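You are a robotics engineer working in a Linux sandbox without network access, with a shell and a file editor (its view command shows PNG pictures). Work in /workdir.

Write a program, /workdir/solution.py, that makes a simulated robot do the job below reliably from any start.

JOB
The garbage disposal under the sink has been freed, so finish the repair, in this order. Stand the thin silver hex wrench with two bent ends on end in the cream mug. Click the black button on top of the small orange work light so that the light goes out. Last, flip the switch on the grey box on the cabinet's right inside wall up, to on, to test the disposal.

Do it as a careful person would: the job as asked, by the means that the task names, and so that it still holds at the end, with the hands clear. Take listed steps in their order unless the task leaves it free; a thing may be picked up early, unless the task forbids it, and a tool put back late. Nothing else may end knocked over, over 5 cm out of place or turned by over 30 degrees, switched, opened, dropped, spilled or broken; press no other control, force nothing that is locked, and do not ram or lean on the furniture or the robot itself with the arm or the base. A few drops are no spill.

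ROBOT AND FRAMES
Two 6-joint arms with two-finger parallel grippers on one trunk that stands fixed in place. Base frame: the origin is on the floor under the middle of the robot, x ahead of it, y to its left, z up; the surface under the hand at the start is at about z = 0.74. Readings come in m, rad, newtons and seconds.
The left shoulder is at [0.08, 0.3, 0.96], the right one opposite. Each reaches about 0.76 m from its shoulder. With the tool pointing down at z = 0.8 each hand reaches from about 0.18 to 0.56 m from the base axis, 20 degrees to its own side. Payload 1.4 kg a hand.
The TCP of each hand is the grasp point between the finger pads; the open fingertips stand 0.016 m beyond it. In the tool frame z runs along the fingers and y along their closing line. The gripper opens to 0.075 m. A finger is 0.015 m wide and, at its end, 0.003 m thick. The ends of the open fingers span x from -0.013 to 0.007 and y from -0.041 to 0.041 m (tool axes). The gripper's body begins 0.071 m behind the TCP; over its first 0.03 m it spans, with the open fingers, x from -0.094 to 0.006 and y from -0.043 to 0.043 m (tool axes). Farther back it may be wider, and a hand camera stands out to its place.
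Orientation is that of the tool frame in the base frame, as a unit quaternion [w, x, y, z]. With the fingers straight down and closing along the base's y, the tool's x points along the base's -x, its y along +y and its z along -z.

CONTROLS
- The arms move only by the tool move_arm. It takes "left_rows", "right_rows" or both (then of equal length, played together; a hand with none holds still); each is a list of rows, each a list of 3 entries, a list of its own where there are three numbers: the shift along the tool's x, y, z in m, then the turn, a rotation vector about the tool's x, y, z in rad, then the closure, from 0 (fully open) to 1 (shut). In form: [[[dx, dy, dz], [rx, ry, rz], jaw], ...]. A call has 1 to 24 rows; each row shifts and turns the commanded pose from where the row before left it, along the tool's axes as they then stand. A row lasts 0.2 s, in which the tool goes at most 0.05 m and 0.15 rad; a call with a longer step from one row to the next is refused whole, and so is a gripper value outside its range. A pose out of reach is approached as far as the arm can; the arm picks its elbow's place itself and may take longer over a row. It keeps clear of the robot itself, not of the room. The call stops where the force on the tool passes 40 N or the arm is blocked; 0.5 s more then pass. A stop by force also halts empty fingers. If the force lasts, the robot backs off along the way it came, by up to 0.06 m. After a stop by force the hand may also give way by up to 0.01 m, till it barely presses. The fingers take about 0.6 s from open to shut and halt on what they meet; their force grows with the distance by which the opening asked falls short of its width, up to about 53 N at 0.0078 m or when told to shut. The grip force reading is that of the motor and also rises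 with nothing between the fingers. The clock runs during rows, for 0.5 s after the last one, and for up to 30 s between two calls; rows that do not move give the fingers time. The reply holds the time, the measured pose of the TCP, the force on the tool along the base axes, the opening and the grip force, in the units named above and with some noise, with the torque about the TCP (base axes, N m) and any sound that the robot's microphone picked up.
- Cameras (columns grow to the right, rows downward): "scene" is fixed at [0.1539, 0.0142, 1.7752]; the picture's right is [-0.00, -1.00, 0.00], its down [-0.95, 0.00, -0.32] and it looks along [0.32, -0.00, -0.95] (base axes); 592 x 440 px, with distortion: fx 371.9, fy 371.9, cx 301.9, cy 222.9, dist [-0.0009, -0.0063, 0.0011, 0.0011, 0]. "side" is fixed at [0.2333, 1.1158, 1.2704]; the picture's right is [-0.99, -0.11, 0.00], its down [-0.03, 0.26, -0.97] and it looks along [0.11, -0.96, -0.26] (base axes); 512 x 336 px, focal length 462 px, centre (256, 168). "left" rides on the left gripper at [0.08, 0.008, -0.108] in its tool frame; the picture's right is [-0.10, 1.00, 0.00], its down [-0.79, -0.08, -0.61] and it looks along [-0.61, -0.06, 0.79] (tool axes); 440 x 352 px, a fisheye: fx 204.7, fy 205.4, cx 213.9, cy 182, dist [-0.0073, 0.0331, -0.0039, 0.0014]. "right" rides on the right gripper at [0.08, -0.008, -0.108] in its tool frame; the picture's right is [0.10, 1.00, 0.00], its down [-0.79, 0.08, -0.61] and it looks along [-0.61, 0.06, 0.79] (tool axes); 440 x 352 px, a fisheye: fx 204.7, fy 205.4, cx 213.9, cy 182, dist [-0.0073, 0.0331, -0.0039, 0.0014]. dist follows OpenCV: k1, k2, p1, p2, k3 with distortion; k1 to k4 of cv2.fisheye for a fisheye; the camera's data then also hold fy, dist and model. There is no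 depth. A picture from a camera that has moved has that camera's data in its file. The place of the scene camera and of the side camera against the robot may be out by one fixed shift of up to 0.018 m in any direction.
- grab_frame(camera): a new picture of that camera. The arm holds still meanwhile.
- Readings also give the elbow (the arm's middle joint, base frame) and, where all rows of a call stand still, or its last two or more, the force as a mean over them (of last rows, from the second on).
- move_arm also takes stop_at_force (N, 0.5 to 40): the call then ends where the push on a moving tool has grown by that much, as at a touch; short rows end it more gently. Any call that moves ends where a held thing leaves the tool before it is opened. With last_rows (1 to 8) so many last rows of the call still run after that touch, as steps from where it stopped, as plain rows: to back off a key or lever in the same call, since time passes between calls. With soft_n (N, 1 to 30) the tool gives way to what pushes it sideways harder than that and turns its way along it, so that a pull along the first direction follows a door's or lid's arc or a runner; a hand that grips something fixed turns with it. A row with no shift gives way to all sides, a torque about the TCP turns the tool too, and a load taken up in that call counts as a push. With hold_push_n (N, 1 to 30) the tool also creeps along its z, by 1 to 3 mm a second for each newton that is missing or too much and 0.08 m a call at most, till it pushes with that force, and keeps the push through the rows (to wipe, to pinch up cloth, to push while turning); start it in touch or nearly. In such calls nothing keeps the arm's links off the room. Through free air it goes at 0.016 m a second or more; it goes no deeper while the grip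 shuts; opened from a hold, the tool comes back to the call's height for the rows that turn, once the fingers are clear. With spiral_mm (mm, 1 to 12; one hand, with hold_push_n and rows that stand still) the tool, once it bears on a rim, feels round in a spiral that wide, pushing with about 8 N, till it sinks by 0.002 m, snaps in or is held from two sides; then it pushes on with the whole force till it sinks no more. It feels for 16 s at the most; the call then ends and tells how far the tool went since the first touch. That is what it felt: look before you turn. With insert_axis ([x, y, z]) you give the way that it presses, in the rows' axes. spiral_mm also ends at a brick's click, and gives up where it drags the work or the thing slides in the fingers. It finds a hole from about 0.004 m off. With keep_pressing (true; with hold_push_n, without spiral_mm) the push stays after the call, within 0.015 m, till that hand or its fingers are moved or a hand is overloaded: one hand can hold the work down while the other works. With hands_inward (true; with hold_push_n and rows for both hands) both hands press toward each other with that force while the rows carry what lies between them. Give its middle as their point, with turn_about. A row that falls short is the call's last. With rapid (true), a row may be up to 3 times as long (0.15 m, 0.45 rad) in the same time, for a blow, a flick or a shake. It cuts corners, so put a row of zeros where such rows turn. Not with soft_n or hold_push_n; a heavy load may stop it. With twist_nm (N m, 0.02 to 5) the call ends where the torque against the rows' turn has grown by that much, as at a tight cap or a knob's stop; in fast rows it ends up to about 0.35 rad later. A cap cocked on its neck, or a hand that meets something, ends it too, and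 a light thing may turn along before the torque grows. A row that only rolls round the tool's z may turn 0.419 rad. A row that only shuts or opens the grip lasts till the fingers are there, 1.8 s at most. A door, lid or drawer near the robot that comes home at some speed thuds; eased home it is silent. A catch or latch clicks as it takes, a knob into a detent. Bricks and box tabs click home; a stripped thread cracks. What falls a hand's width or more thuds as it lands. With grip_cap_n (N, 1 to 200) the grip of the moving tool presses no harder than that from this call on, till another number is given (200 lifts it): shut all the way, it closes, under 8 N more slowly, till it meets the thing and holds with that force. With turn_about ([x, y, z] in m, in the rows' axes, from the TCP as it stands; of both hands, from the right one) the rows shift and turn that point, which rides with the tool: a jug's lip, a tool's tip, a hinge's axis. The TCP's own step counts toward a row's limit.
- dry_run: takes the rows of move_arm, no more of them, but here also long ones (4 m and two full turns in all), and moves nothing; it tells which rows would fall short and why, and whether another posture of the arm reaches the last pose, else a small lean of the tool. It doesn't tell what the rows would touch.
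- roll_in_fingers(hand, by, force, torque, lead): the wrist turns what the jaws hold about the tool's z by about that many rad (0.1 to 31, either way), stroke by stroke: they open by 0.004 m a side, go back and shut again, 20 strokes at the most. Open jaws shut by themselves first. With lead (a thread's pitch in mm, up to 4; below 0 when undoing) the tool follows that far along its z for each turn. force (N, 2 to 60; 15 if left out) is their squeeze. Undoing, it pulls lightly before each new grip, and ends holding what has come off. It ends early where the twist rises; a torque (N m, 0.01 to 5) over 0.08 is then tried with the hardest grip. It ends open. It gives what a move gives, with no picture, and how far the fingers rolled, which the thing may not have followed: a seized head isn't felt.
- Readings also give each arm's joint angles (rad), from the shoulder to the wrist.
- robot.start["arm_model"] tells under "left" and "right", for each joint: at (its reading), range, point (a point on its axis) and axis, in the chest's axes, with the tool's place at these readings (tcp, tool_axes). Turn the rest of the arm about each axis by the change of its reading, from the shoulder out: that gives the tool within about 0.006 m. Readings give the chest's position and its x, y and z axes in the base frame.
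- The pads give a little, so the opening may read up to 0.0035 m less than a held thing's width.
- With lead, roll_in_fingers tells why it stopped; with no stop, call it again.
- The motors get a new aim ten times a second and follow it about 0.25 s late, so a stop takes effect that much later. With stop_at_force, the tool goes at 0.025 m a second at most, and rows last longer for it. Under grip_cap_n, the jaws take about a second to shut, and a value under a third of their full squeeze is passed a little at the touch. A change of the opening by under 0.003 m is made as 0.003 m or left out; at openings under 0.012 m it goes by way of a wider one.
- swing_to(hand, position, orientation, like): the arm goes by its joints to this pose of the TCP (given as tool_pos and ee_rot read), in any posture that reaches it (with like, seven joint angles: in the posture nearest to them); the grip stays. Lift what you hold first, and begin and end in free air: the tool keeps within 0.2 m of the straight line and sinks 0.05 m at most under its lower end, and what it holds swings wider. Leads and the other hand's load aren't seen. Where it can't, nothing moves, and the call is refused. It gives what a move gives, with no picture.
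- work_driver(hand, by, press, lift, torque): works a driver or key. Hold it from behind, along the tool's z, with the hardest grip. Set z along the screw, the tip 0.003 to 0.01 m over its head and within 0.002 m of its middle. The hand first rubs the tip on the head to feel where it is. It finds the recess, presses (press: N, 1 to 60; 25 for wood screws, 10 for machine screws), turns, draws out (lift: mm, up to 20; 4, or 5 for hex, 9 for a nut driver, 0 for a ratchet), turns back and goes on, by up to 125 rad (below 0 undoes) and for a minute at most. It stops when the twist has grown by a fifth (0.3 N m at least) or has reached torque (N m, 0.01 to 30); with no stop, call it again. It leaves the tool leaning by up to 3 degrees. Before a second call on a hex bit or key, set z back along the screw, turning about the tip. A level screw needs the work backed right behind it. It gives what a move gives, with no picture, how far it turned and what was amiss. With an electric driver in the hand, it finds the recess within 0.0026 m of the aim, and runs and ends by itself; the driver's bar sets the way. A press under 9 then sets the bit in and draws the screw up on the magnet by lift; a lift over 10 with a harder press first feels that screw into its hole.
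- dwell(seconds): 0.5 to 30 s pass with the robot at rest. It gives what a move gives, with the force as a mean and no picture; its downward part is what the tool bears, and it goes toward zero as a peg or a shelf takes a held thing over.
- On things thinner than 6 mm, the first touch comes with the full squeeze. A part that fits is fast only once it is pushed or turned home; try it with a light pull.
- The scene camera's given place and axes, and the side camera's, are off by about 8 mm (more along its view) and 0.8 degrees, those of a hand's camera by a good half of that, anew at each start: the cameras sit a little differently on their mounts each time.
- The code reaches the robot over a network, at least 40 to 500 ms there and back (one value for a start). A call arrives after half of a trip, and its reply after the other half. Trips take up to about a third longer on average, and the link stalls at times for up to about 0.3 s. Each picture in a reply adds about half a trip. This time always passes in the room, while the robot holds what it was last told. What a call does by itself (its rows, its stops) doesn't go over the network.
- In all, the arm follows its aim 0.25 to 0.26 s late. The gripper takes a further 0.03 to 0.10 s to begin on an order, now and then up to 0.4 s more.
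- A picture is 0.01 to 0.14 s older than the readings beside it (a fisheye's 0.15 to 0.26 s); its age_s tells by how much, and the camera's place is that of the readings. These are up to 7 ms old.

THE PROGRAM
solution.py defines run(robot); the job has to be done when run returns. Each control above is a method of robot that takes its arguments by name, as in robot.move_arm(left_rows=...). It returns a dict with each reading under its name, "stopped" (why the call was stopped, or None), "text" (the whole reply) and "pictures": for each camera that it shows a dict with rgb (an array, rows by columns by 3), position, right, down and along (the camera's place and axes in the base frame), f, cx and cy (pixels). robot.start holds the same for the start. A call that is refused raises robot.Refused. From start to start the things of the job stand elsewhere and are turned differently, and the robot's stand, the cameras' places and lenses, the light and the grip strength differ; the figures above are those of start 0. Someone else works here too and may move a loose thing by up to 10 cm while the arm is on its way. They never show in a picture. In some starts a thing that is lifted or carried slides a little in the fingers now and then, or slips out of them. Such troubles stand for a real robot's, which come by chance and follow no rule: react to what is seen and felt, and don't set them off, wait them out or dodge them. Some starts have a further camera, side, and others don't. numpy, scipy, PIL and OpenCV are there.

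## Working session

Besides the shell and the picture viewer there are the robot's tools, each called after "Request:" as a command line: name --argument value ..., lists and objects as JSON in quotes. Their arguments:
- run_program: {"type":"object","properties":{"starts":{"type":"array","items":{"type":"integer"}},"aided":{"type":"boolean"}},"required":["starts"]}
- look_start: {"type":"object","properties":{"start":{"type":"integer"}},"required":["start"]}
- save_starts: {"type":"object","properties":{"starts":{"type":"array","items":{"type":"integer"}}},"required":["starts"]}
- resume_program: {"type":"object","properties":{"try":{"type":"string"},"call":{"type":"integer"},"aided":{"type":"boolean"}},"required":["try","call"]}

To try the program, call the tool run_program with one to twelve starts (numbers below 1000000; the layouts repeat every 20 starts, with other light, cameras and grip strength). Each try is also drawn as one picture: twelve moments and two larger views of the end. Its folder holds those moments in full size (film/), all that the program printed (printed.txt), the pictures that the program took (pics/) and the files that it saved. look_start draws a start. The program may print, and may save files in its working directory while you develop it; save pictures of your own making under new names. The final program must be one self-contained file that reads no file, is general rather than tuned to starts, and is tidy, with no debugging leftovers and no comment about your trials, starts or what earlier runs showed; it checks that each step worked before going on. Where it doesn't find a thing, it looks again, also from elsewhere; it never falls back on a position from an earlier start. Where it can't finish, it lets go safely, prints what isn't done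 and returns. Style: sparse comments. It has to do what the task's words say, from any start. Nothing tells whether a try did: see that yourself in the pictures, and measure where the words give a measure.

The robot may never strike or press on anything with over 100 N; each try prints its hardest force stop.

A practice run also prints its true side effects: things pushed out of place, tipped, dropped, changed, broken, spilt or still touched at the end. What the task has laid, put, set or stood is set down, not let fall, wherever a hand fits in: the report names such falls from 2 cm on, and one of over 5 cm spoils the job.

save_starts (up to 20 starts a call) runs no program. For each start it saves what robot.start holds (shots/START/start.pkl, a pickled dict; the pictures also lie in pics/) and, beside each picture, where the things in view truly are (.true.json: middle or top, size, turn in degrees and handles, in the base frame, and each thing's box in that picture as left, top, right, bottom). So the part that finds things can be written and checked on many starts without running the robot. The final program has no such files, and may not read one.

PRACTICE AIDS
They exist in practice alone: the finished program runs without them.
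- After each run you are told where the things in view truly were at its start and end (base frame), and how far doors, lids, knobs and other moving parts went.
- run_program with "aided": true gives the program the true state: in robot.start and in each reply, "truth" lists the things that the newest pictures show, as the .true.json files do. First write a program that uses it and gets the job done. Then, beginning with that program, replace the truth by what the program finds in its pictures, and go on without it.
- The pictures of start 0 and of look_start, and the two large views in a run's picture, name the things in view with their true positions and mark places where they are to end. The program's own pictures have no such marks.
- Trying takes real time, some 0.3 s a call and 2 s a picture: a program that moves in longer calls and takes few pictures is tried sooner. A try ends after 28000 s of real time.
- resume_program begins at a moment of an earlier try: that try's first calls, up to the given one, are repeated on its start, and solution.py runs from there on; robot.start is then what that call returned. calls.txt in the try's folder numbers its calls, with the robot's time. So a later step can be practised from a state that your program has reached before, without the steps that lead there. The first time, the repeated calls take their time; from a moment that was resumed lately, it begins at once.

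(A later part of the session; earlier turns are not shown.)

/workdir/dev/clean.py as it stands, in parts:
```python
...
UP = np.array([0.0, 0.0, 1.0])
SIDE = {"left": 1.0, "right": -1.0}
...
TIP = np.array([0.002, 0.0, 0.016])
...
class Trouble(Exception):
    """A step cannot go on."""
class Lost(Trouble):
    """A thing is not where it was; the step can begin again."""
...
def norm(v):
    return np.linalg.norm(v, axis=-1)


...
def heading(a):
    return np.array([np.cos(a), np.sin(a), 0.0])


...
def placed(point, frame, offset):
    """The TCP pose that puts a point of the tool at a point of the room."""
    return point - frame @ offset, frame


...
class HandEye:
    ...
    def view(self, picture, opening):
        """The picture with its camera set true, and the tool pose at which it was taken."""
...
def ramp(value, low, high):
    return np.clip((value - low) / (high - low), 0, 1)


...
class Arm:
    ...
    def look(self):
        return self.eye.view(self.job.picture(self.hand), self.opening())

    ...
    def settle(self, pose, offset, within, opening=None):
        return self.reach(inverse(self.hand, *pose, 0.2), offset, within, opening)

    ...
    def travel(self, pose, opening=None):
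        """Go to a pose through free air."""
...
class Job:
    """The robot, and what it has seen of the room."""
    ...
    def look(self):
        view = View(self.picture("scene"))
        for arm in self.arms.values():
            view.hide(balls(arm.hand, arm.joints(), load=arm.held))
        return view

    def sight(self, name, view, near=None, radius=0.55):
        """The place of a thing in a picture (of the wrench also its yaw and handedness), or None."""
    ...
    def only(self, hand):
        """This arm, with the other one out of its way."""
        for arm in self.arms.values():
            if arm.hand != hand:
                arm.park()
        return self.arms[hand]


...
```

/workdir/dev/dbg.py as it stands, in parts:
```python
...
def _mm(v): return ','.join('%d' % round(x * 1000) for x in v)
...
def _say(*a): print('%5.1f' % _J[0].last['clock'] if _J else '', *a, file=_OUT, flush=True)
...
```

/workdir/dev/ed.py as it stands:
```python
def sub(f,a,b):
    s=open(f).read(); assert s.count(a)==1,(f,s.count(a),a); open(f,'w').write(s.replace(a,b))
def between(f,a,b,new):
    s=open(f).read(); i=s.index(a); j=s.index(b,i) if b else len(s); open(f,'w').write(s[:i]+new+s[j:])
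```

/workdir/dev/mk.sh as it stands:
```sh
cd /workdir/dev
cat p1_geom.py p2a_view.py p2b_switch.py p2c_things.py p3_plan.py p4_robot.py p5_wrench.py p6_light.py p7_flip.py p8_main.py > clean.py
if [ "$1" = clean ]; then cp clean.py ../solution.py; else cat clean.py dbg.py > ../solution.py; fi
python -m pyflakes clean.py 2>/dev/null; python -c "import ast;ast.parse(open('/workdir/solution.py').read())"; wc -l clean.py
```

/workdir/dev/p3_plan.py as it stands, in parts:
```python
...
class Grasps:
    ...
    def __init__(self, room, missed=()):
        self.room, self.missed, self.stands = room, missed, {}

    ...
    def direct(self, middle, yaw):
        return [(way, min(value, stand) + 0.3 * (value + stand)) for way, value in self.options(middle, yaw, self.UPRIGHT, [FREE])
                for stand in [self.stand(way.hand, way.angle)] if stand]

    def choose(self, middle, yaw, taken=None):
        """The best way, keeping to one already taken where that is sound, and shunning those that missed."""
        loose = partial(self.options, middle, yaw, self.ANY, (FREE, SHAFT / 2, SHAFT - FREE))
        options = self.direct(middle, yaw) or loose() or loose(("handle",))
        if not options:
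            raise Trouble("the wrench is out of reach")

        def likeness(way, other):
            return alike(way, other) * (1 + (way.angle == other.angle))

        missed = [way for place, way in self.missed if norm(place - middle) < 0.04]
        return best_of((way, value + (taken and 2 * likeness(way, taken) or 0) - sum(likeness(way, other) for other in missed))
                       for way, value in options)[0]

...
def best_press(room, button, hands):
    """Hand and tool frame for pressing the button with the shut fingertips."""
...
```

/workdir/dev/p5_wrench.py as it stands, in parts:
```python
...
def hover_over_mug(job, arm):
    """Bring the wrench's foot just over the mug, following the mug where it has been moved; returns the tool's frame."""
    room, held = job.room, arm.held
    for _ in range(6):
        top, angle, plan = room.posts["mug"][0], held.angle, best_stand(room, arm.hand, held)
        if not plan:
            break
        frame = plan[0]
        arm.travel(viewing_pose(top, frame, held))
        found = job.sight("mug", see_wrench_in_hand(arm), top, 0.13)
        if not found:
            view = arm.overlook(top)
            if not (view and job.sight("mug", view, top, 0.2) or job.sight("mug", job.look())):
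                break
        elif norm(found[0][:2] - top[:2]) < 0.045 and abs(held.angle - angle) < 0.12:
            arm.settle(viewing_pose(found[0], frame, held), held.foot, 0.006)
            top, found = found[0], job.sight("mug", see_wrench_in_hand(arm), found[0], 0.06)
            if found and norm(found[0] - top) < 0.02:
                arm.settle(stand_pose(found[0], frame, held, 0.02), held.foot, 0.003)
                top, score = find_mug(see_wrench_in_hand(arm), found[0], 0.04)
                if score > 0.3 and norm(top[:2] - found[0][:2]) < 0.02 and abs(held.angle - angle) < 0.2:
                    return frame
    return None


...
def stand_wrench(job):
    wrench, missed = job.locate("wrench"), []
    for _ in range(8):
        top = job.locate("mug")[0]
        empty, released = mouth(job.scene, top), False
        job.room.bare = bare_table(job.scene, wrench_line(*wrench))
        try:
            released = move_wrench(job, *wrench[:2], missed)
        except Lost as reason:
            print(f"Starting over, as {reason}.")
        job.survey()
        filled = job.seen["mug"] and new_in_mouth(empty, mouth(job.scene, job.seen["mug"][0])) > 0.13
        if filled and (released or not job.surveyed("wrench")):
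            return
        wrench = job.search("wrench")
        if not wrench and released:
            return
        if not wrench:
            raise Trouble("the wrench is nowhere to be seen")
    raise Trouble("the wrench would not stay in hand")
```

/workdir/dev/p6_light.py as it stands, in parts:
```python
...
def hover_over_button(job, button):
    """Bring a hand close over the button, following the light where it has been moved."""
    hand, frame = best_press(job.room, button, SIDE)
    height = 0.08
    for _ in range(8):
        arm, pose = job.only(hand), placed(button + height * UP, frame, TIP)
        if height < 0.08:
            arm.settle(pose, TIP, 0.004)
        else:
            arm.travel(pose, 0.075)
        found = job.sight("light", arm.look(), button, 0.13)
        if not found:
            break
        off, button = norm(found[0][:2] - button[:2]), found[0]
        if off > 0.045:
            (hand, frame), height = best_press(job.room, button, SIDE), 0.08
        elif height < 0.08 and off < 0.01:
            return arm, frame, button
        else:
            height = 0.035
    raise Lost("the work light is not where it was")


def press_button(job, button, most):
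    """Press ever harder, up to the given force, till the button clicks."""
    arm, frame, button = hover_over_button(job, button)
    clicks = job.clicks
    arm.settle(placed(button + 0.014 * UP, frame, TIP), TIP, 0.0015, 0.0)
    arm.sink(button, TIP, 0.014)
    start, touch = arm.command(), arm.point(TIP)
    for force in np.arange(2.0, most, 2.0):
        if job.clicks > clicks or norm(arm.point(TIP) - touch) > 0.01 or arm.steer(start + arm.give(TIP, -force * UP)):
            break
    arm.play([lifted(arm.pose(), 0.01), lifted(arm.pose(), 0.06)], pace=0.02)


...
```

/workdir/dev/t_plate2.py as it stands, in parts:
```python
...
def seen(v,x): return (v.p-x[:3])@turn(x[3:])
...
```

View /workdir/pics/o.png

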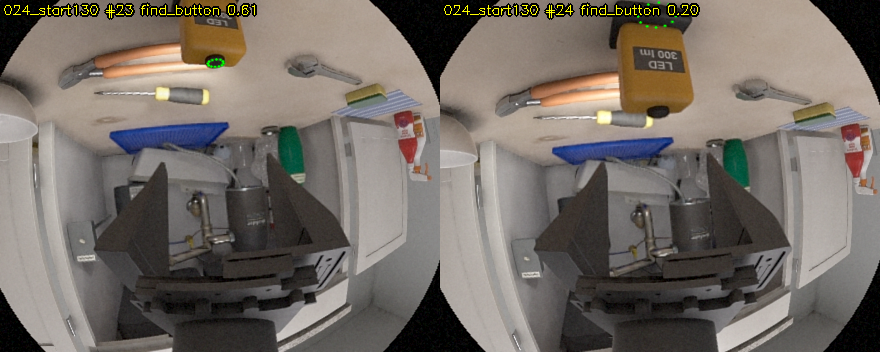

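```bash
cd /workdir/dev && grep -h new_in_mouth ../runs/0{1[5-9],2*}_*/dbg.txt | awk '{print $4}' | sort -n | tr '\n' ' '; echo; grep -n "" ../runs/024_start116/dbg.txt | grep -vE "reach|travel" | sed -n 1,75p | cut -c1-200
```

```text
0.005 0.008 0.009 0.010 0.010 0.011 0.011 0.011 0.011 0.011 0.012 0.012 0.015 0.017 0.028 0.056 0.127 0.155 0.209 0.243 0.304 0.326 0.336 0.340 0.354 0.376 0.405 0.406 0.422 0.443 0.449 0.457 0.509 0.554 0.562 0.593 
1: #0 find_cabinet [('771,-468,1040', np.float64(0.56)), ('713,-524,1040', np.float64(0.38))]
4: 15.4 #1 find_mug 0.77 at 282,-152,835 off    6.0s
5: 15.4 #2 find_button 0.75 at 614,102,827 off    6.3s
6: 15.4 #3 find_bowl 0.79 at 494,-206,809 off    3.0s
7: 15.4 #4 find_wrench 0.79 at 512,11,743 off   yaw 150 tw 1 16.3s
10: 38.3 #5 find_wrench hand 0.82 at 514,9,750 off 2,-2,7  yaw 153 tw 1 2.3s
13: 44.4 #6 find_wrench hand 0.76 at 515,9,748 off 2,0,5  yaw 150 tw 1 2.1s
16: 61.6 -- sink left -2,-2,0 F [-7.3 -7.   4.4] 24.0s
17: 63.5 -- grip 0.000 -> 0.0058 4.9s
18: 65.7 #7 measure hand 0.46 [0.244 0.088 3.142 0.   ] -> [ 0.253  0.086  3.107 -0.001] 
19: 69.0 -- take_wrench  148.3s
21: 76.9 #8 measure hand 0.56 [ 0.253  0.086  3.107 -0.001] -> [ 0.252  0.082  3.11  -0.   ] 
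22: 76.9 #9 find_mug hand 0.59 at 284,-157,827 off 0,-3,-8   1.1s
24: 81.1 #10 measure hand 0.54 [ 0.252  0.082  3.11  -0.   ] -> [ 0.252  0.082  3.11  -0.   ] 
25: 81.1 #11 find_mug hand 0.62 at 284,-158,829 off 0,-1,-6   1.1s
27: 91.9 #12 measure hand 0.57 [ 0.252  0.082  3.11  -0.   ] -> [ 0.252  0.082  3.11  -0.   ] 
28: 91.9 #13 find_mug hand 0.21 at 287,-159,829 off 3,-1,0   0.6s
30: 96.1 #14 measure hand 0.51 [ 0.252  0.082  3.11  -0.   ] -> [ 0.252  0.082  3.11  -0.   ] 
31: 96.1 #15 find_mug hand 0.64 at 284,-157,828 off 0,1,-7   6.2s
33:100.9 #16 measure hand 0.54 [ 0.252  0.082  3.11  -0.   ] -> [ 0.252  0.082  3.11  -0.   ] 
34:100.9 #17 find_mug hand 0.63 at 283,-158,829 off 0,-1,-6   1.4s
36:110.8 #18 measure hand 0.49 [ 0.252  0.082  3.11  -0.   ] -> [ 0.252  0.082  3.11  -0.   ] 
37:110.8 #19 find_mug hand 0.26 at 287,-159,830 off 4,-1,1   0.8s
39:114.9 #20 measure hand 0.52 [ 0.252  0.082  3.11  -0.   ] -> [ 0.252  0.082  3.11  -0.   ] 
40:114.9 #21 find_mug hand 0.64 at 283,-157,829 off 0,1,-6   1.8s
42:119.5 #22 measure hand 0.52 [ 0.252  0.082  3.11  -0.   ] -> [ 0.252  0.082  3.11  -0.   ] 
43:119.5 #23 find_mug hand 0.64 at 283,-157,829 off 0,0,-6   1.5s
45:129.5 #24 measure hand 0.51 [ 0.252  0.082  3.11  -0.   ] -> [ 0.252  0.082  3.11  -0.   ] 
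46:129.5 #25 find_mug hand 0.24 at 287,-160,830 off 4,-2,1   1.6s
48:133.6 #26 measure hand 0.51 [ 0.252  0.082  3.11  -0.   ] -> [ 0.252  0.082  3.11  -0.   ] 
49:133.6 #27 find_mug hand 0.65 at 284,-158,828 off 1,0,-7   2.4s
51:138.3 #28 measure hand 0.53 [ 0.252  0.082  3.11  -0.   ] -> [ 0.252  0.082  3.11  -0.   ] 
52:138.3 #29 find_mug hand 0.65 at 283,-158,829 off -1,0,-6   1.4s
54:148.4 #30 measure hand 0.48 [ 0.252  0.082  3.11  -0.   ] -> [ 0.252  0.082  3.11  -0.   ] 
55:148.4 #31 find_mug hand 0.26 at 287,-159,830 off 4,-1,0   0.8s
57:152.6 #32 measure hand 0.51 [ 0.252  0.082  3.11  -0.   ] -> [ 0.252  0.082  3.11  -0.   ] 
58:152.6 #33 find_mug hand 0.65 at 284,-157,829 off 1,1,-6   1.6s
60:156.9 #34 measure hand 0.53 [ 0.252  0.082  3.11  -0.   ] -> [ 0.252  0.082  3.11  -0.   ] 
61:156.9 #35 find_mug hand 0.63 at 284,-158,829 off 0,-1,-6   0.9s
63:165.2 #36 measure hand 0.52 [ 0.252  0.082  3.11  -0.   ] -> [ 0.252  0.082  3.11  -0.   ] 
64:165.2 #37 find_mug hand 0.24 at 287,-159,830 off 3,-1,1   1.0s
66:169.4 #38 measure hand 0.51 [ 0.252  0.082  3.11  -0.   ] -> [ 0.252  0.082  3.11  -0.   ] 
67:169.4 #39 find_mug hand 0.64 at 283,-157,829 off 0,1,-6   1.4s
69:173.9 #40 measure hand 0.52 [ 0.252  0.082  3.11  -0.   ] -> [ 0.252  0.082  3.11  -0.   ] 
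70:173.9 #41 find_mug hand 0.63 at 283,-158,829 off 0,-1,-6   1.7s
72:182.5 #42 measure hand 0.52 [ 0.252  0.082  3.11  -0.   ] -> [ 0.252  0.082  3.11  -0.   ] 
73:182.5 #43 find_mug hand 0.27 at 287,-159,830 off 3,-1,0   0.8s
74:182.5 -- hover_over_mug  410.7s
75:182.5 -- resting_place 260,-325,743 90 1.9s
78:216.5 -- sink left 1,0,1 F [-3.4 -0.2 10.9] 30.8s
79:219.1 -- grip 0.030 -> 0.0299 2.7s
80:219.1 -- lay_wrench  82.3s
82:226.5 #44 find_mug 0.75 at 282,-153,835 off    1.4s
83:226.5 #45 find_button 0.74 at 614,102,827 off    1.4s
84:226.5 #46 find_bowl 0.80 at 494,-206,808 off    1.3s
85:226.5 -- new_in_mouth 0.011 0.0s
86:226.5 #47 find_wrench 0.75 at 265,-318,743 off   yaw 87 tw 1 9.8s
89:244.4 #48 find_wrench hand 0.82 at 256,-320,743 off -9,-2,0  yaw 93 tw 1 2.0s
92:250.6 #49 find_wrench hand 0.86 at 259,-319,743 off 3,2,0  yaw 90 tw 1 2.1s
95:265.5 -- sink left 1,-1,1 F [-1.6 -1.   9.5] 16.4s
96:266.9 -- grip 0.000 -> 0.0058 2.6s
97:269.2 #50 measure hand 0.53 [0.244 0.088 3.142 0.   ] -> [ 0.265  0.086  3.214 -0.001] 
98:272.7 -- take_wrench  81.7s
100:284.2 #51 measure hand 0.61 [ 0.265  0.086  3.214 -0.001] -> [ 0.274  0.084  3.209 -0.001] 
101:284.2 #52 find_mug hand 0.65 at 285,-159,829 off 12,-4,-6   1.8s
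103:290.4 #53 measure hand 0.59 [ 0.274  0.084  3.209 -0.001] -> [ 0.274  0.084  3.209 -0.001] 
104:290.4 #54 find_mug hand 0.65 at 286,-158,828 off 0,0,-7   1.4s
106:298.9 #55 measure hand 0.61 [ 0.274  0.084  3.209 -0.001] -> [0.278 0.083 3.212 0.003] 
107:298.9 #56 find_mug hand 0.50 at 286,-153,827 off 1,5,-1   1.2s
108:298.9 -- hover_over_mug [ 0.149  0.842 -0.518] 77.5s
111:314.2 -- sink left 2,4,5 F [0.  0.2 4.7] 17.2s
112:316.8 -- grip 0.022 -> 0.0218 3.0s
113:316.8 -- lower_into_mug True 47.5s
115:326.2 #57 find_mug 0.76 at 284,-150,835 off    1.6s
116:326.2 #58 find_button 0.74 at 614,102,827 off    2.1s
```

```bash
cd /workdir/dev && export OMP_NUM_THREADS=1 OPENBLAS_NUM_THREADS=1; python sh.py -c 3 024_start116:11,13,56; grep -hE "find_mug hand" ../runs/0{18,24}_*/dbg.txt | awk '{for(i=1;i<=NF;i++) if($i=="hand") print $(i+1)}' | sort -n | tr '\n' ' '
```

```text
0.00 0.00 0.00 0.00 0.00 0.00 0.15 0.21 0.24 0.24 0.26 0.26 0.27 0.34 0.38 0.41 0.43 0.44 0.46 0.48 0.49 0.49 0.49 0.50 0.50 0.50 0.51 0.51 0.51 0.51 0.51 0.52 0.52 0.52 0.52 0.52 0.53 0.53 0.53 0.53 0.53 0.54 0.54 0.54 0.54 0.54 0.55 0.55 0.55 0.55 0.56 0.56 0.56 0.56 0.56 0.57 0.57 0.57 0.57 0.57 0.57 0.57 0.57 0.58 0.58 0.58 0.58 0.58 0.58 0.58 0.59 0.59 0.59 0.59 0.60 0.60 0.61 0.61 0.61 0.61 0.62 0.63 0.63 0.63 0.63 0.64 0.64 0.64 0.64 0.65 0.65 0.65 0.65 0.65 0.66 0.67 0.67 0.67 0.67 0.67 0.68 0.68 0.68 0.68 0.68 0.68 0.68 0.68 0.69 0.69 
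```

View /workdir/pics/o.png

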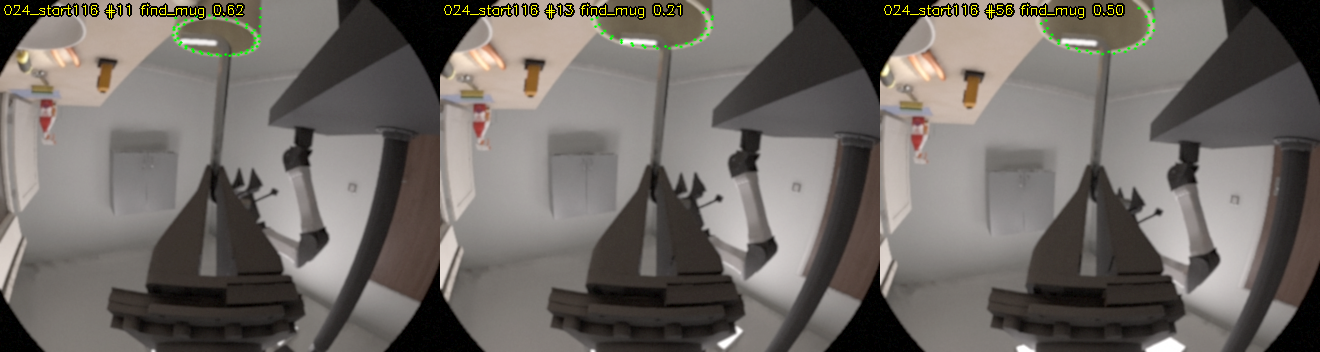

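```bash
cd /workdir/dev && python - <<'E'
from ed import *
sub('p5_wrench.py','if score > 0.3 and norm(top[:2] - found[0][:2]) < 0.02 and abs(held.angle - angle) < 0.2:','if norm(top[:2] - found[0][:2]) < 0.02 * ramp(score, 0.05, 0.35) and abs(held.angle - angle) < 0.2:')
sub('p5_wrench.py','job.seen["mug"][0])) > 0.13','job.seen["mug"][0])) > 0.09')
between('p6_light.py','    hand, frame = best_press(job.room, button, SIDE)\n    height','def press_button','''    (hand, frame), height, close = best_press(job.room, button, SIDE), 0.08, False
    for _ in range(10):
        arm, pose = job.only(hand), placed(button + height * UP, frame, TIP)
        if close:
            arm.settle(pose, TIP, 0.004)
        else:
            arm.travel(pose, 0.075)
        found = job.sight("light", arm.look(), button, 0.13)
        if not found and height > 0.1:
            break
        if not found:
            height += 0.025
            continue
        off, button = norm(found[0][:2] - button[:2]), found[0]
        if off > 0.045:
            (hand, frame), height, close = best_press(job.room, button, SIDE), 0.08, False
        elif close and off < 0.01:
            return arm, frame, button
        elif not close:
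            # The camera of a leaning hand hangs low and would see the button edge on.
            height, close = np.interp(frame[2, 2], [-0.75, -0.4], [0.035, 0.085]), True
    raise Lost("the work light is not where it was")


''')
sub('p3_plan.py','self.room, self.missed, self.stands = room, missed, {}','self.room, self.missed, self.stands, self.resort = room, missed, {}, 0')
sub('p3_plan.py','''        options = self.direct(middle, yaw) or loose() or loose(("handle",))
        if not options:
            raise Trouble("the wrench is out of reach")
''','''        resorts = partial(self.direct, middle, yaw), loose, partial(loose, ("handle",))
        for resort in range(self.resort if taken else 0, len(resorts)):
            options = resorts[resort]()
            if options:
                break
        else:
            raise Trouble("the wrench is out of reach")
        self.resort = resort if taken else 0
''')
E
cat > fake.py <<'F'

_sight = Job.sight
_FAKED = set()
def _fsight(self, name, view, near=None, radius=0.55):
    """Pretend that a thing stood elsewhere at the first look from the scene camera."""
    found = _sight(self, name, view, near, radius)
    rng = np.random.default_rng(int(1e4 * abs(self.robot.start['left_tool_pos'][0] + self.cabinets[0][0][1])) + len(name))
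    due = {'wrench': 'wrench' not in _FAKED, 'mug': 'mug' not in _FAKED, 'light': 'light' not in _FAKED and _STEP[0] >= 1}.get(name)
    if found and due and not view.fisheye:
        _FAKED.add(name)
        a = rng.uniform(0, 2 * np.pi); d = rng.uniform(0.06, 0.1) * heading(a)
        found[0] = found[0] + d
        if name == 'wrench': found[1] += rng.uniform(-0.5, 0.5)
        if name == 'mug': self.room.posts.update(mug=(found[0], 0.04), handle=(found[0] - 0.012 * UP, 0.07))
        if name == 'light': self.room.posts[name] = found[0], 0.032
        _say('FAKE', name, _mm(d))
    return found
Job.sight = _fsight
_STEP = [0]
_cl = click_light
def click_light(job):
    _STEP[0] = 1; job.seen.pop('light', None); _cl(job)
F
bash mk.sh
```

```text
1668 clean.py
```

Request:
run_program --starts '[130,118,116,210,201,203,205,208,209,212]'

```text
start 130: the program ran to its end; ended at 251 s after 146 calls; force stops 0; side effects: none; picture: runs/027_start130/film.png
truly, at the start (base frame, m): offset hex wrench middle [0.563, -0.024, 0.743], turned 47.0 degrees; mug middle [0.343, -0.088, 0.787], turned -5.0 degrees; work light button middle [0.673, 0.058, 0.825], slid to -0.0 (shut 0.0, open 0.003); disposal switch middle [0.762, -0.393, 1.034], turned to -25.0 degrees (shut -25.0, open 25.0); radish end middle [0.412, -0.352, 0.75], turned -50.0 degrees; radish end middle [0.452, -0.329, 0.751], turned -80.0 degrees; radish end middle [0.388, -0.392, 0.751], turned -20.0 degrees; carrot end middle [0.544, -0.262, 0.755], turned -135.0 degrees; scrap bowl middle [0.556, -0.25, 0.774], turned -135.0 degrees; carrot end middle [0.552, -0.233, 0.755], turned -55.0 degrees; tongs middle [0.455, -0.468, 0.755], turned -135.0 degrees; carrot end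 middle [0.573, -0.254, 0.755], turned -95.0 degrees; right cabinet door middle [0.48, -0.52, 1.047], turned to 177.0 degrees (shut 0.0, open 178.0); scrubbing brush middle [0.235, -0.574, 0.782], turned -50.0 degrees; work light middle [0.673, 0.058, 0.781], turned -135.0 degrees; water pump pliers middle [0.704, -0.073, 0.748], turned -127.0 degrees
truly, at the end (base frame, m): offset hex wrench middle [0.337, -0.082, 0.796], turned -54.0 degrees; mug middle [0.343, -0.088, 0.787], turned -5.0 degrees; work light button middle [0.673, 0.058, 0.825], slid to -0.0 (shut 0.0, open 0.003); disposal switch middle [0.762, -0.393, 1.046], turned to 25.0 degrees (shut -25.0, open 25.0); right cabinet door middle [0.48, -0.52, 1.047], turned to 177.0 degrees (shut 0.0, open 178.0); scrubbing brush middle [0.235, -0.574, 0.782], turned -50.0 degrees; radish end middle [0.388, -0.392, 0.751], turned -20.0 degrees; radish end middle [0.412, -0.352, 0.75], turned -50.0 degrees; tongs middle [0.455, -0.468, 0.755], turned -135.0 degrees; radish end middle [0.452, -0.329, 0.751], turned -80.0 degrees
truly, parts that move: work light button slides from 0 (shut) to 3 (open) mm: -0 at the start, -0 to -0 on the way, -0 at the end; disposal switch turns from -25 (shut) to 25 (open) degrees: -25 at the start, -25 to 25 on the way, 25 at the end; right cabinet door turns from 0 (shut) to 178 (open) degrees: 177 at the start, 177 to 177 on the way, 177 at the end; bench cupboard door turns from 0 (shut) to 108 (open) degrees: 0 at the start, 0 to 0 on the way, 0 at the end; tank temperature dial turns from -70 (shut) to 70 (open) degrees: 0 at the start, 0 to 0 on the way, 0 at the end

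start 118: the program ran to its end; ended at 421 s after 194 calls; force stops 1, the hardest at 40 N; side effects: none; picture: runs/027_start118/film.png
truly, at the start (base frame, m): offset hex wrench middle [0.31, 0.007, 0.743], turned 137.0 degrees; mug middle [0.337, -0.181, 0.787], turned -70.0 degrees; work light button middle [0.435, 0.117, 0.825], slid to -0.0 (shut 0.0, open 0.003); disposal switch middle [0.817, -0.139, 1.034], turned to -25.0 degrees (shut -25.0, open 25.0); adjustable spanner middle [0.52, 0.38, 0.748], turned -90.0 degrees; radish end middle [0.54, -0.358, 0.75], turned -5.0 degrees; radish end middle [0.552, -0.313, 0.751], turned -35.0 degrees; work light middle [0.435, 0.117, 0.781], turned -90.0 degrees; radish end middle [0.552, -0.403, 0.751], turned 25.0 degrees; carrot end middle [0.57, -0.2, 0.755], turned -90.0 degrees; scrap bowl middle [0.57, -0.183, 0.774], turned -90.0 degrees; carrot end middle [0.555, -0.174, 0.755], turned -10.0 degrees; carrot end middle [0.585, -0.175, 0.755], turned -50.0 degrees; tongs middle [0.653, -0.409, 0.755], turned -90.0 degrees; water pump pliers middle [0.55, 0.046, 0.748], turned -82.0 degrees; sponge middle [0.55, 0.555, 0.756]
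truly, at the end (base frame, m): offset hex wrench middle [0.327, -0.155, 0.797], turned -105.0 degrees; mug middle [0.337, -0.181, 0.787], turned -70.0 degrees; work light button middle [0.435, 0.117, 0.825], slid to -0.0 (shut 0.0, open 0.003); disposal switch middle [0.817, -0.139, 1.046], turned to 25.0 degrees (shut -25.0, open 25.0); adjustable spanner middle [0.52, 0.38, 0.748], turned -90.0 degrees; radish end middle [0.552, -0.403, 0.751], turned 25.0 degrees; radish end middle [0.54, -0.358, 0.75], turned -5.0 degrees; sponge middle [0.55, 0.555, 0.756]
truly, parts that move: work light button slides from 0 (shut) to 3 (open) mm: -0 at the start, -0 to 2.1 on the way, -0 at the end; disposal switch turns from -25 (shut) to 25 (open) degrees: -25 at the start, -25 to 25 on the way, 25 at the end; right cabinet door turns from 0 (shut) to 178 (open) degrees: 177 at the start, 177 to 177 on the way, 177 at the end; tank temperature dial turns from -70 (shut) to 70 (open) degrees: 0 at the start, 0 to 0 on the way, 0 at the end
Starting over, as the wrench is not where it was.
Starting over, as the wrench is not where it was.

start 116: the program ran to its end; ended at 199 s after 85 calls; force stops 0; side effects: none; picture: runs/027_start116/film.png
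truly, at the start (base frame, m): offset hex wrench middle [0.51, 0.006, 0.743], turned 150.0 degrees; mug middle [0.29, -0.175, 0.787], turned -67.0 degrees; work light button middle [0.611, 0.096, 0.825], slid to -0.0 (shut 0.0, open 0.003); disposal switch middle [0.762, -0.464, 1.034], turned to -25.0 degrees (shut -25.0, open 25.0); radish end middle [0.39, -0.291, 0.751], turned -80.0 degrees; radish end middle [0.349, -0.314, 0.75], turned -50.0 degrees; radish end middle [0.326, -0.354, 0.751], turned -20.0 degrees; carrot end middle [0.482, -0.223, 0.755], turned -135.0 degrees; scrap bowl middle [0.494, -0.211, 0.774], turned -135.0 degrees; tongs middle [0.393, -0.43, 0.755], turned -135.0 degrees; carrot end middle [0.49, -0.195, 0.755], turned -55.0 degrees; carrot end middle [0.511, -0.216, 0.755], turned -95.0 degrees; work light middle [0.611, 0.096, 0.781], turned -135.0 degrees; right cabinet door middle [0.48, -0.59, 1.047], turned to 177.0 degrees (shut 0.0, open 178.0); scrubbing brush middle [0.235, -0.644, 0.782], turned -50.0 degrees; water pump pliers middle [0.642, -0.035, 0.748], turned -127.0 degrees
truly, at the end (base frame, m): offset hex wrench middle [0.278, -0.15, 0.797], turned 77.0 degrees; mug middle [0.29, -0.175, 0.787], turned -67.0 degrees; work light button middle [0.611, 0.096, 0.825], slid to -0.0 (shut 0.0, open 0.003); disposal switch middle [0.762, -0.464, 1.046], turned to 25.0 degrees (shut -25.0, open 25.0); right cabinet door middle [0.48, -0.59, 1.047], turned to 177.0 degrees (shut 0.0, open 178.0); scrubbing brush middle [0.235, -0.644, 0.782], turned -50.0 degrees; radish end middle [0.326, -0.354, 0.751], turned -20.0 degrees; tongs middle [0.393, -0.43, 0.755], turned -135.0 degrees; radish end middle [0.349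, -0.314, 0.75], turned -50.0 degrees; radish end middle [0.39, -0.291, 0.751], turned -80.0 degrees
truly, parts that move: work light button slides from 0 (shut) to 3 (open) mm: -0 at the start, -0 to 2.5 on the way, -0 at the end; disposal switch turns from -25 (shut) to 25 (open) degrees: -25 at the start, -25 to 25 on the way, 25 at the end; right cabinet door turns from 0 (shut) to 178 (open) degrees: 177 at the start, 177 to 177 on the way, 177 at the end; tank temperature dial turns from -70 (shut) to 70 (open) degrees: 0 at the start, 0 to 0 on the way, 0 at the end

start 210: the program ran to its end; ended at 271 s after 146 calls; force stops 0; side effects: none; picture: runs/027_start210/film.png
truly, at the start (base frame, m): offset hex wrench middle [0.563, -0.024, 0.743], turned 47.0 degrees; mug middle [0.343, -0.088, 0.787], turned -5.0 degrees; work light button middle [0.673, 0.058, 0.825], slid to -0.0 (shut 0.0, open 0.003); disposal switch middle [0.762, -0.393, 1.034], turned to -25.0 degrees (shut -25.0, open 25.0); radish end middle [0.412, -0.352, 0.75], turned -50.0 degrees; radish end middle [0.452, -0.329, 0.751], turned -80.0 degrees; radish end middle [0.388, -0.392, 0.751], turned -20.0 degrees; carrot end middle [0.544, -0.262, 0.755], turned -135.0 degrees; scrap bowl middle [0.556, -0.25, 0.774], turned -135.0 degrees; carrot end middle [0.552, -0.233, 0.755], turned -55.0 degrees; tongs middle [0.455, -0.468, 0.755], turned -135.0 degrees; carrot end middle [0.573, -0.254, 0.755], turned -95.0 degrees; right cabinet door middle [0.48, -0.52, 1.047], turned to 177.0 degrees (shut 0.0, open 178.0); scrubbing brush middle [0.235, -0.574, 0.782], turned -50.0 degrees; work light middle [0.673, 0.058, 0.781], turned -135.0 degrees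; water pump pliers middle [0.704, -0.073, 0.748], turned -127.0 degrees
truly, at the end (base frame, m): offset hex wrench middle [0.338, -0.082, 0.796], turned -53.0 degrees; mug middle [0.343, -0.088, 0.787], turned -5.0 degrees; work light button middle [0.673, 0.058, 0.825], slid to -0.0 (shut 0.0, open 0.003); disposal switch middle [0.762, -0.393, 1.046], turned to 25.0 degrees (shut -25.0, open 25.0); right cabinet door middle [0.48, -0.52, 1.047], turned to 177.0 degrees (shut 0.0, open 178.0); scrubbing brush middle [0.235, -0.574, 0.782], turned -50.0 degrees; radish end middle [0.388, -0.392, 0.751], turned -20.0 degrees; radish end middle [0.412, -0.352, 0.75], turned -50.0 degrees; tongs middle [0.455, -0.468, 0.755], turned -135.0 degrees; radish end middle [0.452, -0.329, 0.751], turned -80.0 degrees
truly, parts that move: work light button slides from 0 (shut) to 3 (open) mm: -0 at the start, -0 to 0.5 on the way, -0 at the end; disposal switch turns from -25 (shut) to 25 (open) degrees: -25 at the start, -25 to 25 on the way, 25 at the end; right cabinet door turns from 0 (shut) to 178 (open) degrees: 177 at the start, 177 to 177 on the way, 177 at the end; bench cupboard door turns from 0 (shut) to 108 (open) degrees: 0 at the start, 0 to 0 on the way, 0 at the end; tank temperature dial turns from -70 (shut) to 70 (open) degrees: 0 at the start, 0 to 0 on the way, 0 at the end

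start 201: the program ran to its end; ended at 217 s after 118 calls; force stops 0; side effects: none; picture: runs/027_start201/film.png
truly, at the start (base frame, m): offset hex wrench middle [0.497, -0.179, 0.743], turned -143.0 degrees; mug middle [0.594, -0.28, 0.787], turned -69.0 degrees; work light button middle [0.387, 0.086, 0.825], slid to -0.0 (shut 0.0, open 0.003); disposal switch middle [0.818, 0.197, 1.034], turned to -25.0 degrees (shut -25.0, open 25.0); adjustable spanner middle [0.24, 0.354, 0.748], turned -45.0 degrees; flat screwdriver middle [0.568, 0.21, 0.755], turned -51.0 degrees; work light middle [0.387, 0.086, 0.781], turned -45.0 degrees; water pump pliers middle [0.519, 0.117, 0.748], turned -37.0 degrees; carrot end middle [0.679, -0.035, 0.755], turned 35.0 degrees; scrap bowl middle [0.695, -0.03, 0.774], turned -45.0 degrees; carrot end middle [0.707, -0.042, 0.755], turned -45.0 degrees; radish end middle [0.774, -0.135, 0.751], turned 10.0 degrees; carrot end middle [0.699, -0.014, 0.755], turned -5.0 degrees; radish end middle [0.798, -0.175, 0.75], turned 40.0 degrees
truly, at the end (base frame, m): offset hex wrench middle [0.599, -0.261, 0.797], turned 140.0 degrees; mug middle [0.594, -0.28, 0.787], turned -69.0 degrees; work light button middle [0.387, 0.086, 0.825], slid to -0.0 (shut 0.0, open 0.003); disposal switch middle [0.818, 0.197, 1.046], turned to 25.0 degrees (shut -25.0, open 25.0); sponge middle [0.138, 0.499, 0.756]; adjustable spanner middle [0.24, 0.354, 0.748], turned -45.0 degrees; white bottle cap middle [0.387, 0.818, 1.009], turned -173.0 degrees; dish cloth middle [0.046, 0.68, 0.741], its own corners [[-0.135, 0.682, 0.741], [0.037, 0.505, 0.741], [0.218, 0.676, 0.741], [0.047, 0.854, 0.742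]], 100% lying open; green cleaner bottle middle [0.387, 0.818, 0.878], turned -173.0 degrees
truly, parts that move: work light button slides from 0 (shut) to 3 (open) mm: -0 at the start, -0 to 1.4 on the way, -0 at the end; disposal switch turns from -25 (shut) to 25 (open) degrees: -25 at the start, -25 to 25 on the way, 25 at the end; right cabinet door turns from 0 (shut) to 178 (open) degrees: 177 at the start, 177 to 177 on the way, 177 at the end; tank temperature dial turns from -70 (shut) to 70 (open) degrees: 0 at the start, 0 to 0 on the way, 0 at the end
Starting over, as the wrench is not where it was.

start 203: the program ran to its end; ended at 194 s after 104 calls; force stops 0; side effects: none; picture: runs/027_start203/film.png
truly, at the start (base frame, m): offset hex wrench middle [0.343, 0.034, 0.743], turned 96.0 degrees; mug middle [0.262, -0.186, 0.787], turned 48.0 degrees; work light button middle [0.385, 0.141, 0.825], slid to -0.0 (shut 0.0, open 0.003); disposal switch middle [0.767, -0.089, 1.034], turned to -25.0 degrees (shut -25.0, open 25.0); radish end middle [0.49, -0.334, 0.75], turned -5.0 degrees; radish end middle [0.502, -0.289, 0.751], turned -35.0 degrees; radish end middle [0.502, -0.379, 0.751], turned 25.0 degrees; adjustable spanner middle [0.47, 0.43, 0.748], turned -90.0 degrees; work light middle [0.385, 0.141, 0.781], turned -90.0 degrees; carrot end middle [0.52, -0.176, 0.755], turned -90.0 degrees; scrap bowl middle [0.52, -0.159, 0.774], turned -90.0 degrees; carrot end middle [0.505, -0.15, 0.755], turned -10.0 degrees; carrot end middle [0.535, -0.151, 0.755], turned -50.0 degrees; tongs middle [0.603, -0.385, 0.755], turned -90.0 degrees; water pump pliers middle [0.5, 0.07, 0.748], turned -82.0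 degrees; flat screwdriver middle [0.6, 0.101, 0.755], turned -96.0 degrees
truly, at the end (base frame, m): offset hex wrench middle [0.257, -0.211, 0.798], turned 80.0 degrees; mug middle [0.262, -0.186, 0.787], turned 48.0 degrees; work light button middle [0.385, 0.141, 0.825], slid to -0.0 (shut 0.0, open 0.003); disposal switch middle [0.767, -0.089, 1.046], turned to 25.0 degrees (shut -25.0, open 25.0); adjustable spanner middle [0.47, 0.43, 0.748], turned -90.0 degrees; scrubbing brush middle [0.522, -0.59, 0.782], turned -5.0 degrees; radish end middle [0.502, -0.379, 0.751], turned 25.0 degrees; radish end middle [0.49, -0.334, 0.75], turned -5.0 degrees; sponge middle [0.5, 0.605, 0.756]; radish end middle [0.502, -0.289, 0.751], turned -35.0 degrees; right cabinet door middle [0.657, -0.378, 1.047], turned to 177.0 degrees (shut 0.0, open 178.0); work light middle [0.385, 0.141, 0.781], turned -90.0 degrees
truly, parts that move: work light button slides from 0 (shut) to 3 (open) mm: -0 at the start, -0 to 1.7 on the way, -0 at the end; disposal switch turns from -25 (shut) to 25 (open) degrees: -25 at the start, -25 to 25 on the way, 25 at the end; right cabinet door turns from 0 (shut) to 178 (open) degrees: 177 at the start, 177 to 177 on the way, 177 at the end; tank temperature dial turns from -70 (shut) to 70 (open) degrees: 0 at the start, 0 to 0 on the way, 0 at the end

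start 205: the program ran to its end; ended at 178 s after 94 calls; force stops 0; side effects: none; picture: runs/027_start205/film.png
truly, at the start (base frame, m): offset hex wrench middle [0.345, 0.192, 0.743], turned 52.0 degrees; mug middle [0.403, -0.083, 0.787], turned 162.0 degrees; work light button middle [0.435, 0.312, 0.825], slid to -0.0 (shut 0.0, open 0.003); disposal switch middle [0.817, 0.061, 1.034], turned to -25.0 degrees (shut -25.0, open 25.0); work light middle [0.435, 0.312, 0.781], turned -90.0 degrees; water pump pliers middle [0.55, 0.241, 0.748], turned -82.0 degrees; radish end middle [0.552, -0.208, 0.751], turned 25.0 degrees; radish end middle [0.54, -0.163, 0.75], turned -5.0 degrees; scrubbing brush middle [0.572, -0.44, 0.782], turned -5.0 degrees; radish end middle [0.552, -0.118, 0.751], turned -35.0 degrees; flat screwdriver middle [0.65, 0.272, 0.755], turned -96.0 degrees; tongs middle [0.653, -0.214, 0.755], turned -90.0 degrees; adjustable spanner middle [0.52, 0.58, 0.748], turned -90.0 degrees; carrot end middle [0.555, 0.021, 0.755], turned -10.0 degrees; scrap bowl middle [0.57, 0.012, 0.774], turned -90.0 degrees; right cabinet door middle [0.707, -0.228, 1.047], turned to 177.0 degrees (shut 0.0, open 178.0)
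truly, at the end (base frame, m): offset hex wrench middle [0.436, -0.095, 0.8], turned 122.0 degrees; mug middle [0.403, -0.083, 0.787], turned 162.0 degrees; work light button middle [0.435, 0.312, 0.825], slid to -0.0 (shut 0.0, open 0.003); disposal switch middle [0.817, 0.061, 1.046], turned to 25.0 degrees (shut -25.0, open 25.0); work light middle [0.435, 0.312, 0.781], turned -90.0 degrees; scrubbing brush middle [0.572, -0.44, 0.782], turned -5.0 degrees; adjustable spanner middle [0.52, 0.58, 0.748], turned -90.0 degrees
truly, parts that move: work light button slides from 0 (shut) to 3 (open) mm: -0 at the start, -0 to 1.5 on the way, -0 at the end; disposal switch turns from -25 (shut) to 25 (open) degrees: -25 at the start, -25 to 25 on the way, 25 at the end; right cabinet door turns from 0 (shut) to 178 (open) degrees: 177 at the start, 177 to 177 on the way, 177 at the end

start 208: the program ran to its end; ended at 153 s after 88 calls; force stops 0; side effects: none; picture: runs/027_start208/film.png
truly, at the start (base frame, m): offset hex wrench middle [0.316, -0.013, 0.743], turned -180.0 degrees; mug middle [0.364, -0.142, 0.787], turned 63.0 degrees; work light button middle [0.413, 0.2, 0.825], slid to -0.0 (shut 0.0, open 0.003); disposal switch middle [0.767, -0.089, 1.034], turned to -25.0 degrees (shut -25.0, open 25.0); work light middle [0.413, 0.2, 0.781], turned -90.0 degrees; radish end middle [0.518, -0.275, 0.75], turned -5.0 degrees; radish end middle [0.53, -0.32, 0.751], turned 25.0 degrees; adjustable spanner middle [0.47, 0.43, 0.748], turned -90.0 degrees; radish end middle [0.53, -0.23, 0.751], turned -35.0 degrees; water pump pliers middle [0.528, 0.129, 0.748], turned -82.0 degrees; carrot end middle [0.548,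 -0.117, 0.755], turned -90.0 degrees; tongs middle [0.63, -0.326, 0.755], turned -90.0 degrees; scrap bowl middle [0.548, -0.1, 0.774], turned -90.0 degrees; carrot end middle [0.533, -0.091, 0.755], turned -10.0 degrees; carrot end middle [0.563, -0.092, 0.755], turned -50.0 degrees; flat screwdriver middle [0.628, 0.16, 0.755], turned -96.0 degrees
truly, at the end (base frame, m): offset hex wrench middle [0.371, -0.167, 0.8], turned 119.0 degrees; mug middle [0.364, -0.142, 0.787], turned 63.0 degrees; work light button middle [0.413, 0.2, 0.825], slid to -0.0 (shut 0.0, open 0.003); disposal switch middle [0.767, -0.089, 1.046], turned to 25.0 degrees (shut -25.0, open 25.0); adjustable spanner middle [0.47, 0.43, 0.748], turned -90.0 degrees; scrubbing brush middle [0.522, -0.59, 0.782], turned -5.0 degrees; sponge middle [0.5, 0.605, 0.756]; work light middle [0.413, 0.2, 0.781], turned -90.0 degrees; right cabinet door middle [0.657, -0.378, 1.047], turned to 177.0 degrees (shut 0.0, open 178.0); radish end middle [0.53, -0.32, 0.751], turned 25.0 degrees
truly, parts that move: work light button slides from 0 (shut) to 3 (open) mm: -0 at the start, -0 to 2.2 on the way, -0 at the end; disposal switch turns from -25 (shut) to 25 (open) degrees: -25 at the start, -25 to 25 on the way, 25 at the end; right cabinet door turns from 0 (shut) to 178 (open) degrees: 177 at the start, 177 to 177 on the way, 177 at the end

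start 209: the program ran to its end; ended at 180 s after 105 calls; force stops 2, the hardest at 40 N; side effects: none; picture: runs/027_start209/film.png
truly, at the start (base frame, m): offset hex wrench middle [0.324, -0.075, 0.743], turned -46.0 degrees; mug middle [0.541, -0.272, 0.787], turned 166.0 degrees; work light button middle [0.313, 0.101, 0.825], slid to -0.0 (shut 0.0, open 0.003); disposal switch middle [0.818, 0.197, 1.034], turned to -25.0 degrees (shut -25.0, open 25.0); flat screwdriver middle [0.494, 0.225, 0.755], turned -51.0 degrees; adjustable spanner middle [0.24, 0.354, 0.748], turned -45.0 degrees; water pump pliers middle [0.445, 0.132, 0.748], turned -37.0 degrees; work light middle [0.313, 0.101, 0.781], turned -45.0 degrees; sponge middle [0.138, 0.499, 0.756]; carrot end middle [0.604, -0.02, 0.755], turned 35.0 degrees; radish end middle [0.7, -0.12, 0.751], turned 10.0 degrees; scrap bowl middle [0.621, -0.016, 0.774], turned -45.0 degrees; radish end middle [0.723, -0.161, 0.75], turned 40.0 degrees; carrot end middle [0.633, -0.028, 0.755], turned -45.0 degrees; carrot end middle [0.625, 0.001, 0.755], turned -5.0 degrees; radish end middle [0.764, -0.184, 0.751], turned 70.0 degrees
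truly, at the end (base frame, m): offset hex wrench middle [0.571, -0.271, 0.799], turned -5.0 degrees; mug middle [0.541, -0.272, 0.787], turned 166.0 degrees; work light button middle [0.313, 0.101, 0.825], slid to -0.0 (shut 0.0, open 0.003); disposal switch middle [0.818, 0.197, 1.046], turned to 25.0 degrees (shut -25.0, open 25.0); adjustable spanner middle [0.24, 0.354, 0.748], turned -45.0 degrees; white bottle cap middle [0.387, 0.818, 1.009], turned -173.0 degrees; dish cloth middle [0.046, 0.68, 0.741], its own corners [[-0.135, 0.682, 0.741], [0.037, 0.505, 0.741], [0.218, 0.676, 0.741], [0.047, 0.854, 0.742]], 100% lying open; green cleaner bottle middle [0.387, 0.818, 0.878], turned -173.0 degrees; flat screwdriver middle [0.494, 0.225, 0.755], turned -51.0 degrees
truly, parts that move: work light button slides from 0 (shut) to 3 (open) mm: -0 at the start, -0 to 1.6 on the way, -0 at the end; disposal switch turns from -25 (shut) to 25 (open) degrees: -25 at the start, -25 to 25 on the way, 25 at the end; right cabinet door turns from 0 (shut) to 178 (open) degrees: 177 at the start, 177 to 177 on the way, 177 at the end; tank temperature dial turns from -70 (shut) to 70 (open) degrees: 0 at the start, 0 to 0 on the way, 0 at the end

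start 212: the program ran to its end; ended at 178 s after 110 calls; force stops 2, the hardest at 44 N; side effects: none; picture: runs/027_start212/film.png
truly, at the start (base frame, m): offset hex wrench middle [0.293, 0.01, 0.743], turned -141.0 degrees; mug middle [0.27, -0.146, 0.787], turned -163.0 degrees; work light button middle [0.385, 0.199, 0.825], slid to -0.0 (shut 0.0, open 0.003); disposal switch middle [0.767, -0.039, 1.034], turned to -25.0 degrees (shut -25.0, open 25.0); work light middle [0.385, 0.199, 0.781], turned -90.0 degrees; radish end middle [0.49, -0.276, 0.75], turned -5.0 degrees; radish end middle [0.502, -0.321, 0.751], turned 25.0 degrees; radish end middle [0.502, -0.231, 0.751], turned -35.0 degrees; adjustable spanner middle [0.47, 0.48, 0.748], turned -90.0 degrees; water pump pliers middle [0.5, 0.128, 0.748], turned -82.0 degrees; tongs middle [0.603, -0.327, 0.755], turned -90.0 degrees; carrot end middle [0.52, -0.118, 0.755], turned -90.0 degrees; scrap bowl middle [0.52, -0.101, 0.774], turned -90.0 degrees; carrot end middle [0.505, -0.092, 0.755], turned -10.0 degrees; flat screwdriver middle [0.6, 0.159, 0.755], turned -96.0 degrees; carrot end middle [0.535, -0.093, 0.755], turned -50.0 degrees
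truly, at the end (base frame, m): offset hex wrench middle [0.303, -0.154, 0.802], turned 106.0 degrees; mug middle [0.27, -0.146, 0.787], turned -163.0 degrees; work light button middle [0.385, 0.199, 0.825], slid to -0.0 (shut 0.0, open 0.003); disposal switch middle [0.767, -0.039, 1.046], turned to 25.0 degrees (shut -25.0, open 25.0); adjustable spanner middle [0.47, 0.48, 0.748], turned -90.0 degrees; scrubbing brush middle [0.522, -0.54, 0.782], turned -5.0 degrees; work light middle [0.385, 0.199, 0.781], turned -90.0 degrees; radish end middle [0.502, -0.321, 0.751], turned 25.0 degrees; sponge middle [0.5, 0.655, 0.756]; radish end middle [0.49, -0.276, 0.75], turned -5.0 degrees
truly, parts that move: work light button slides from 0 (shut) to 3 (open) mm: -0 at the start, -0 to 2.4 on the way, -0 at the end; disposal switch turns from -25 (shut) to 25 (open) degrees: -25 at the start, -25 to 25 on the way, 25 at the end; right cabinet door turns from 0 (shut) to 178 (open) degrees: 177 at the start, 177 to 177 on the way, 177 at the end; tank temperature dial turns from -70 (shut) to 70 (open) degrees: 0 at the start, 0 to 0 on the way, 0 at the end
```

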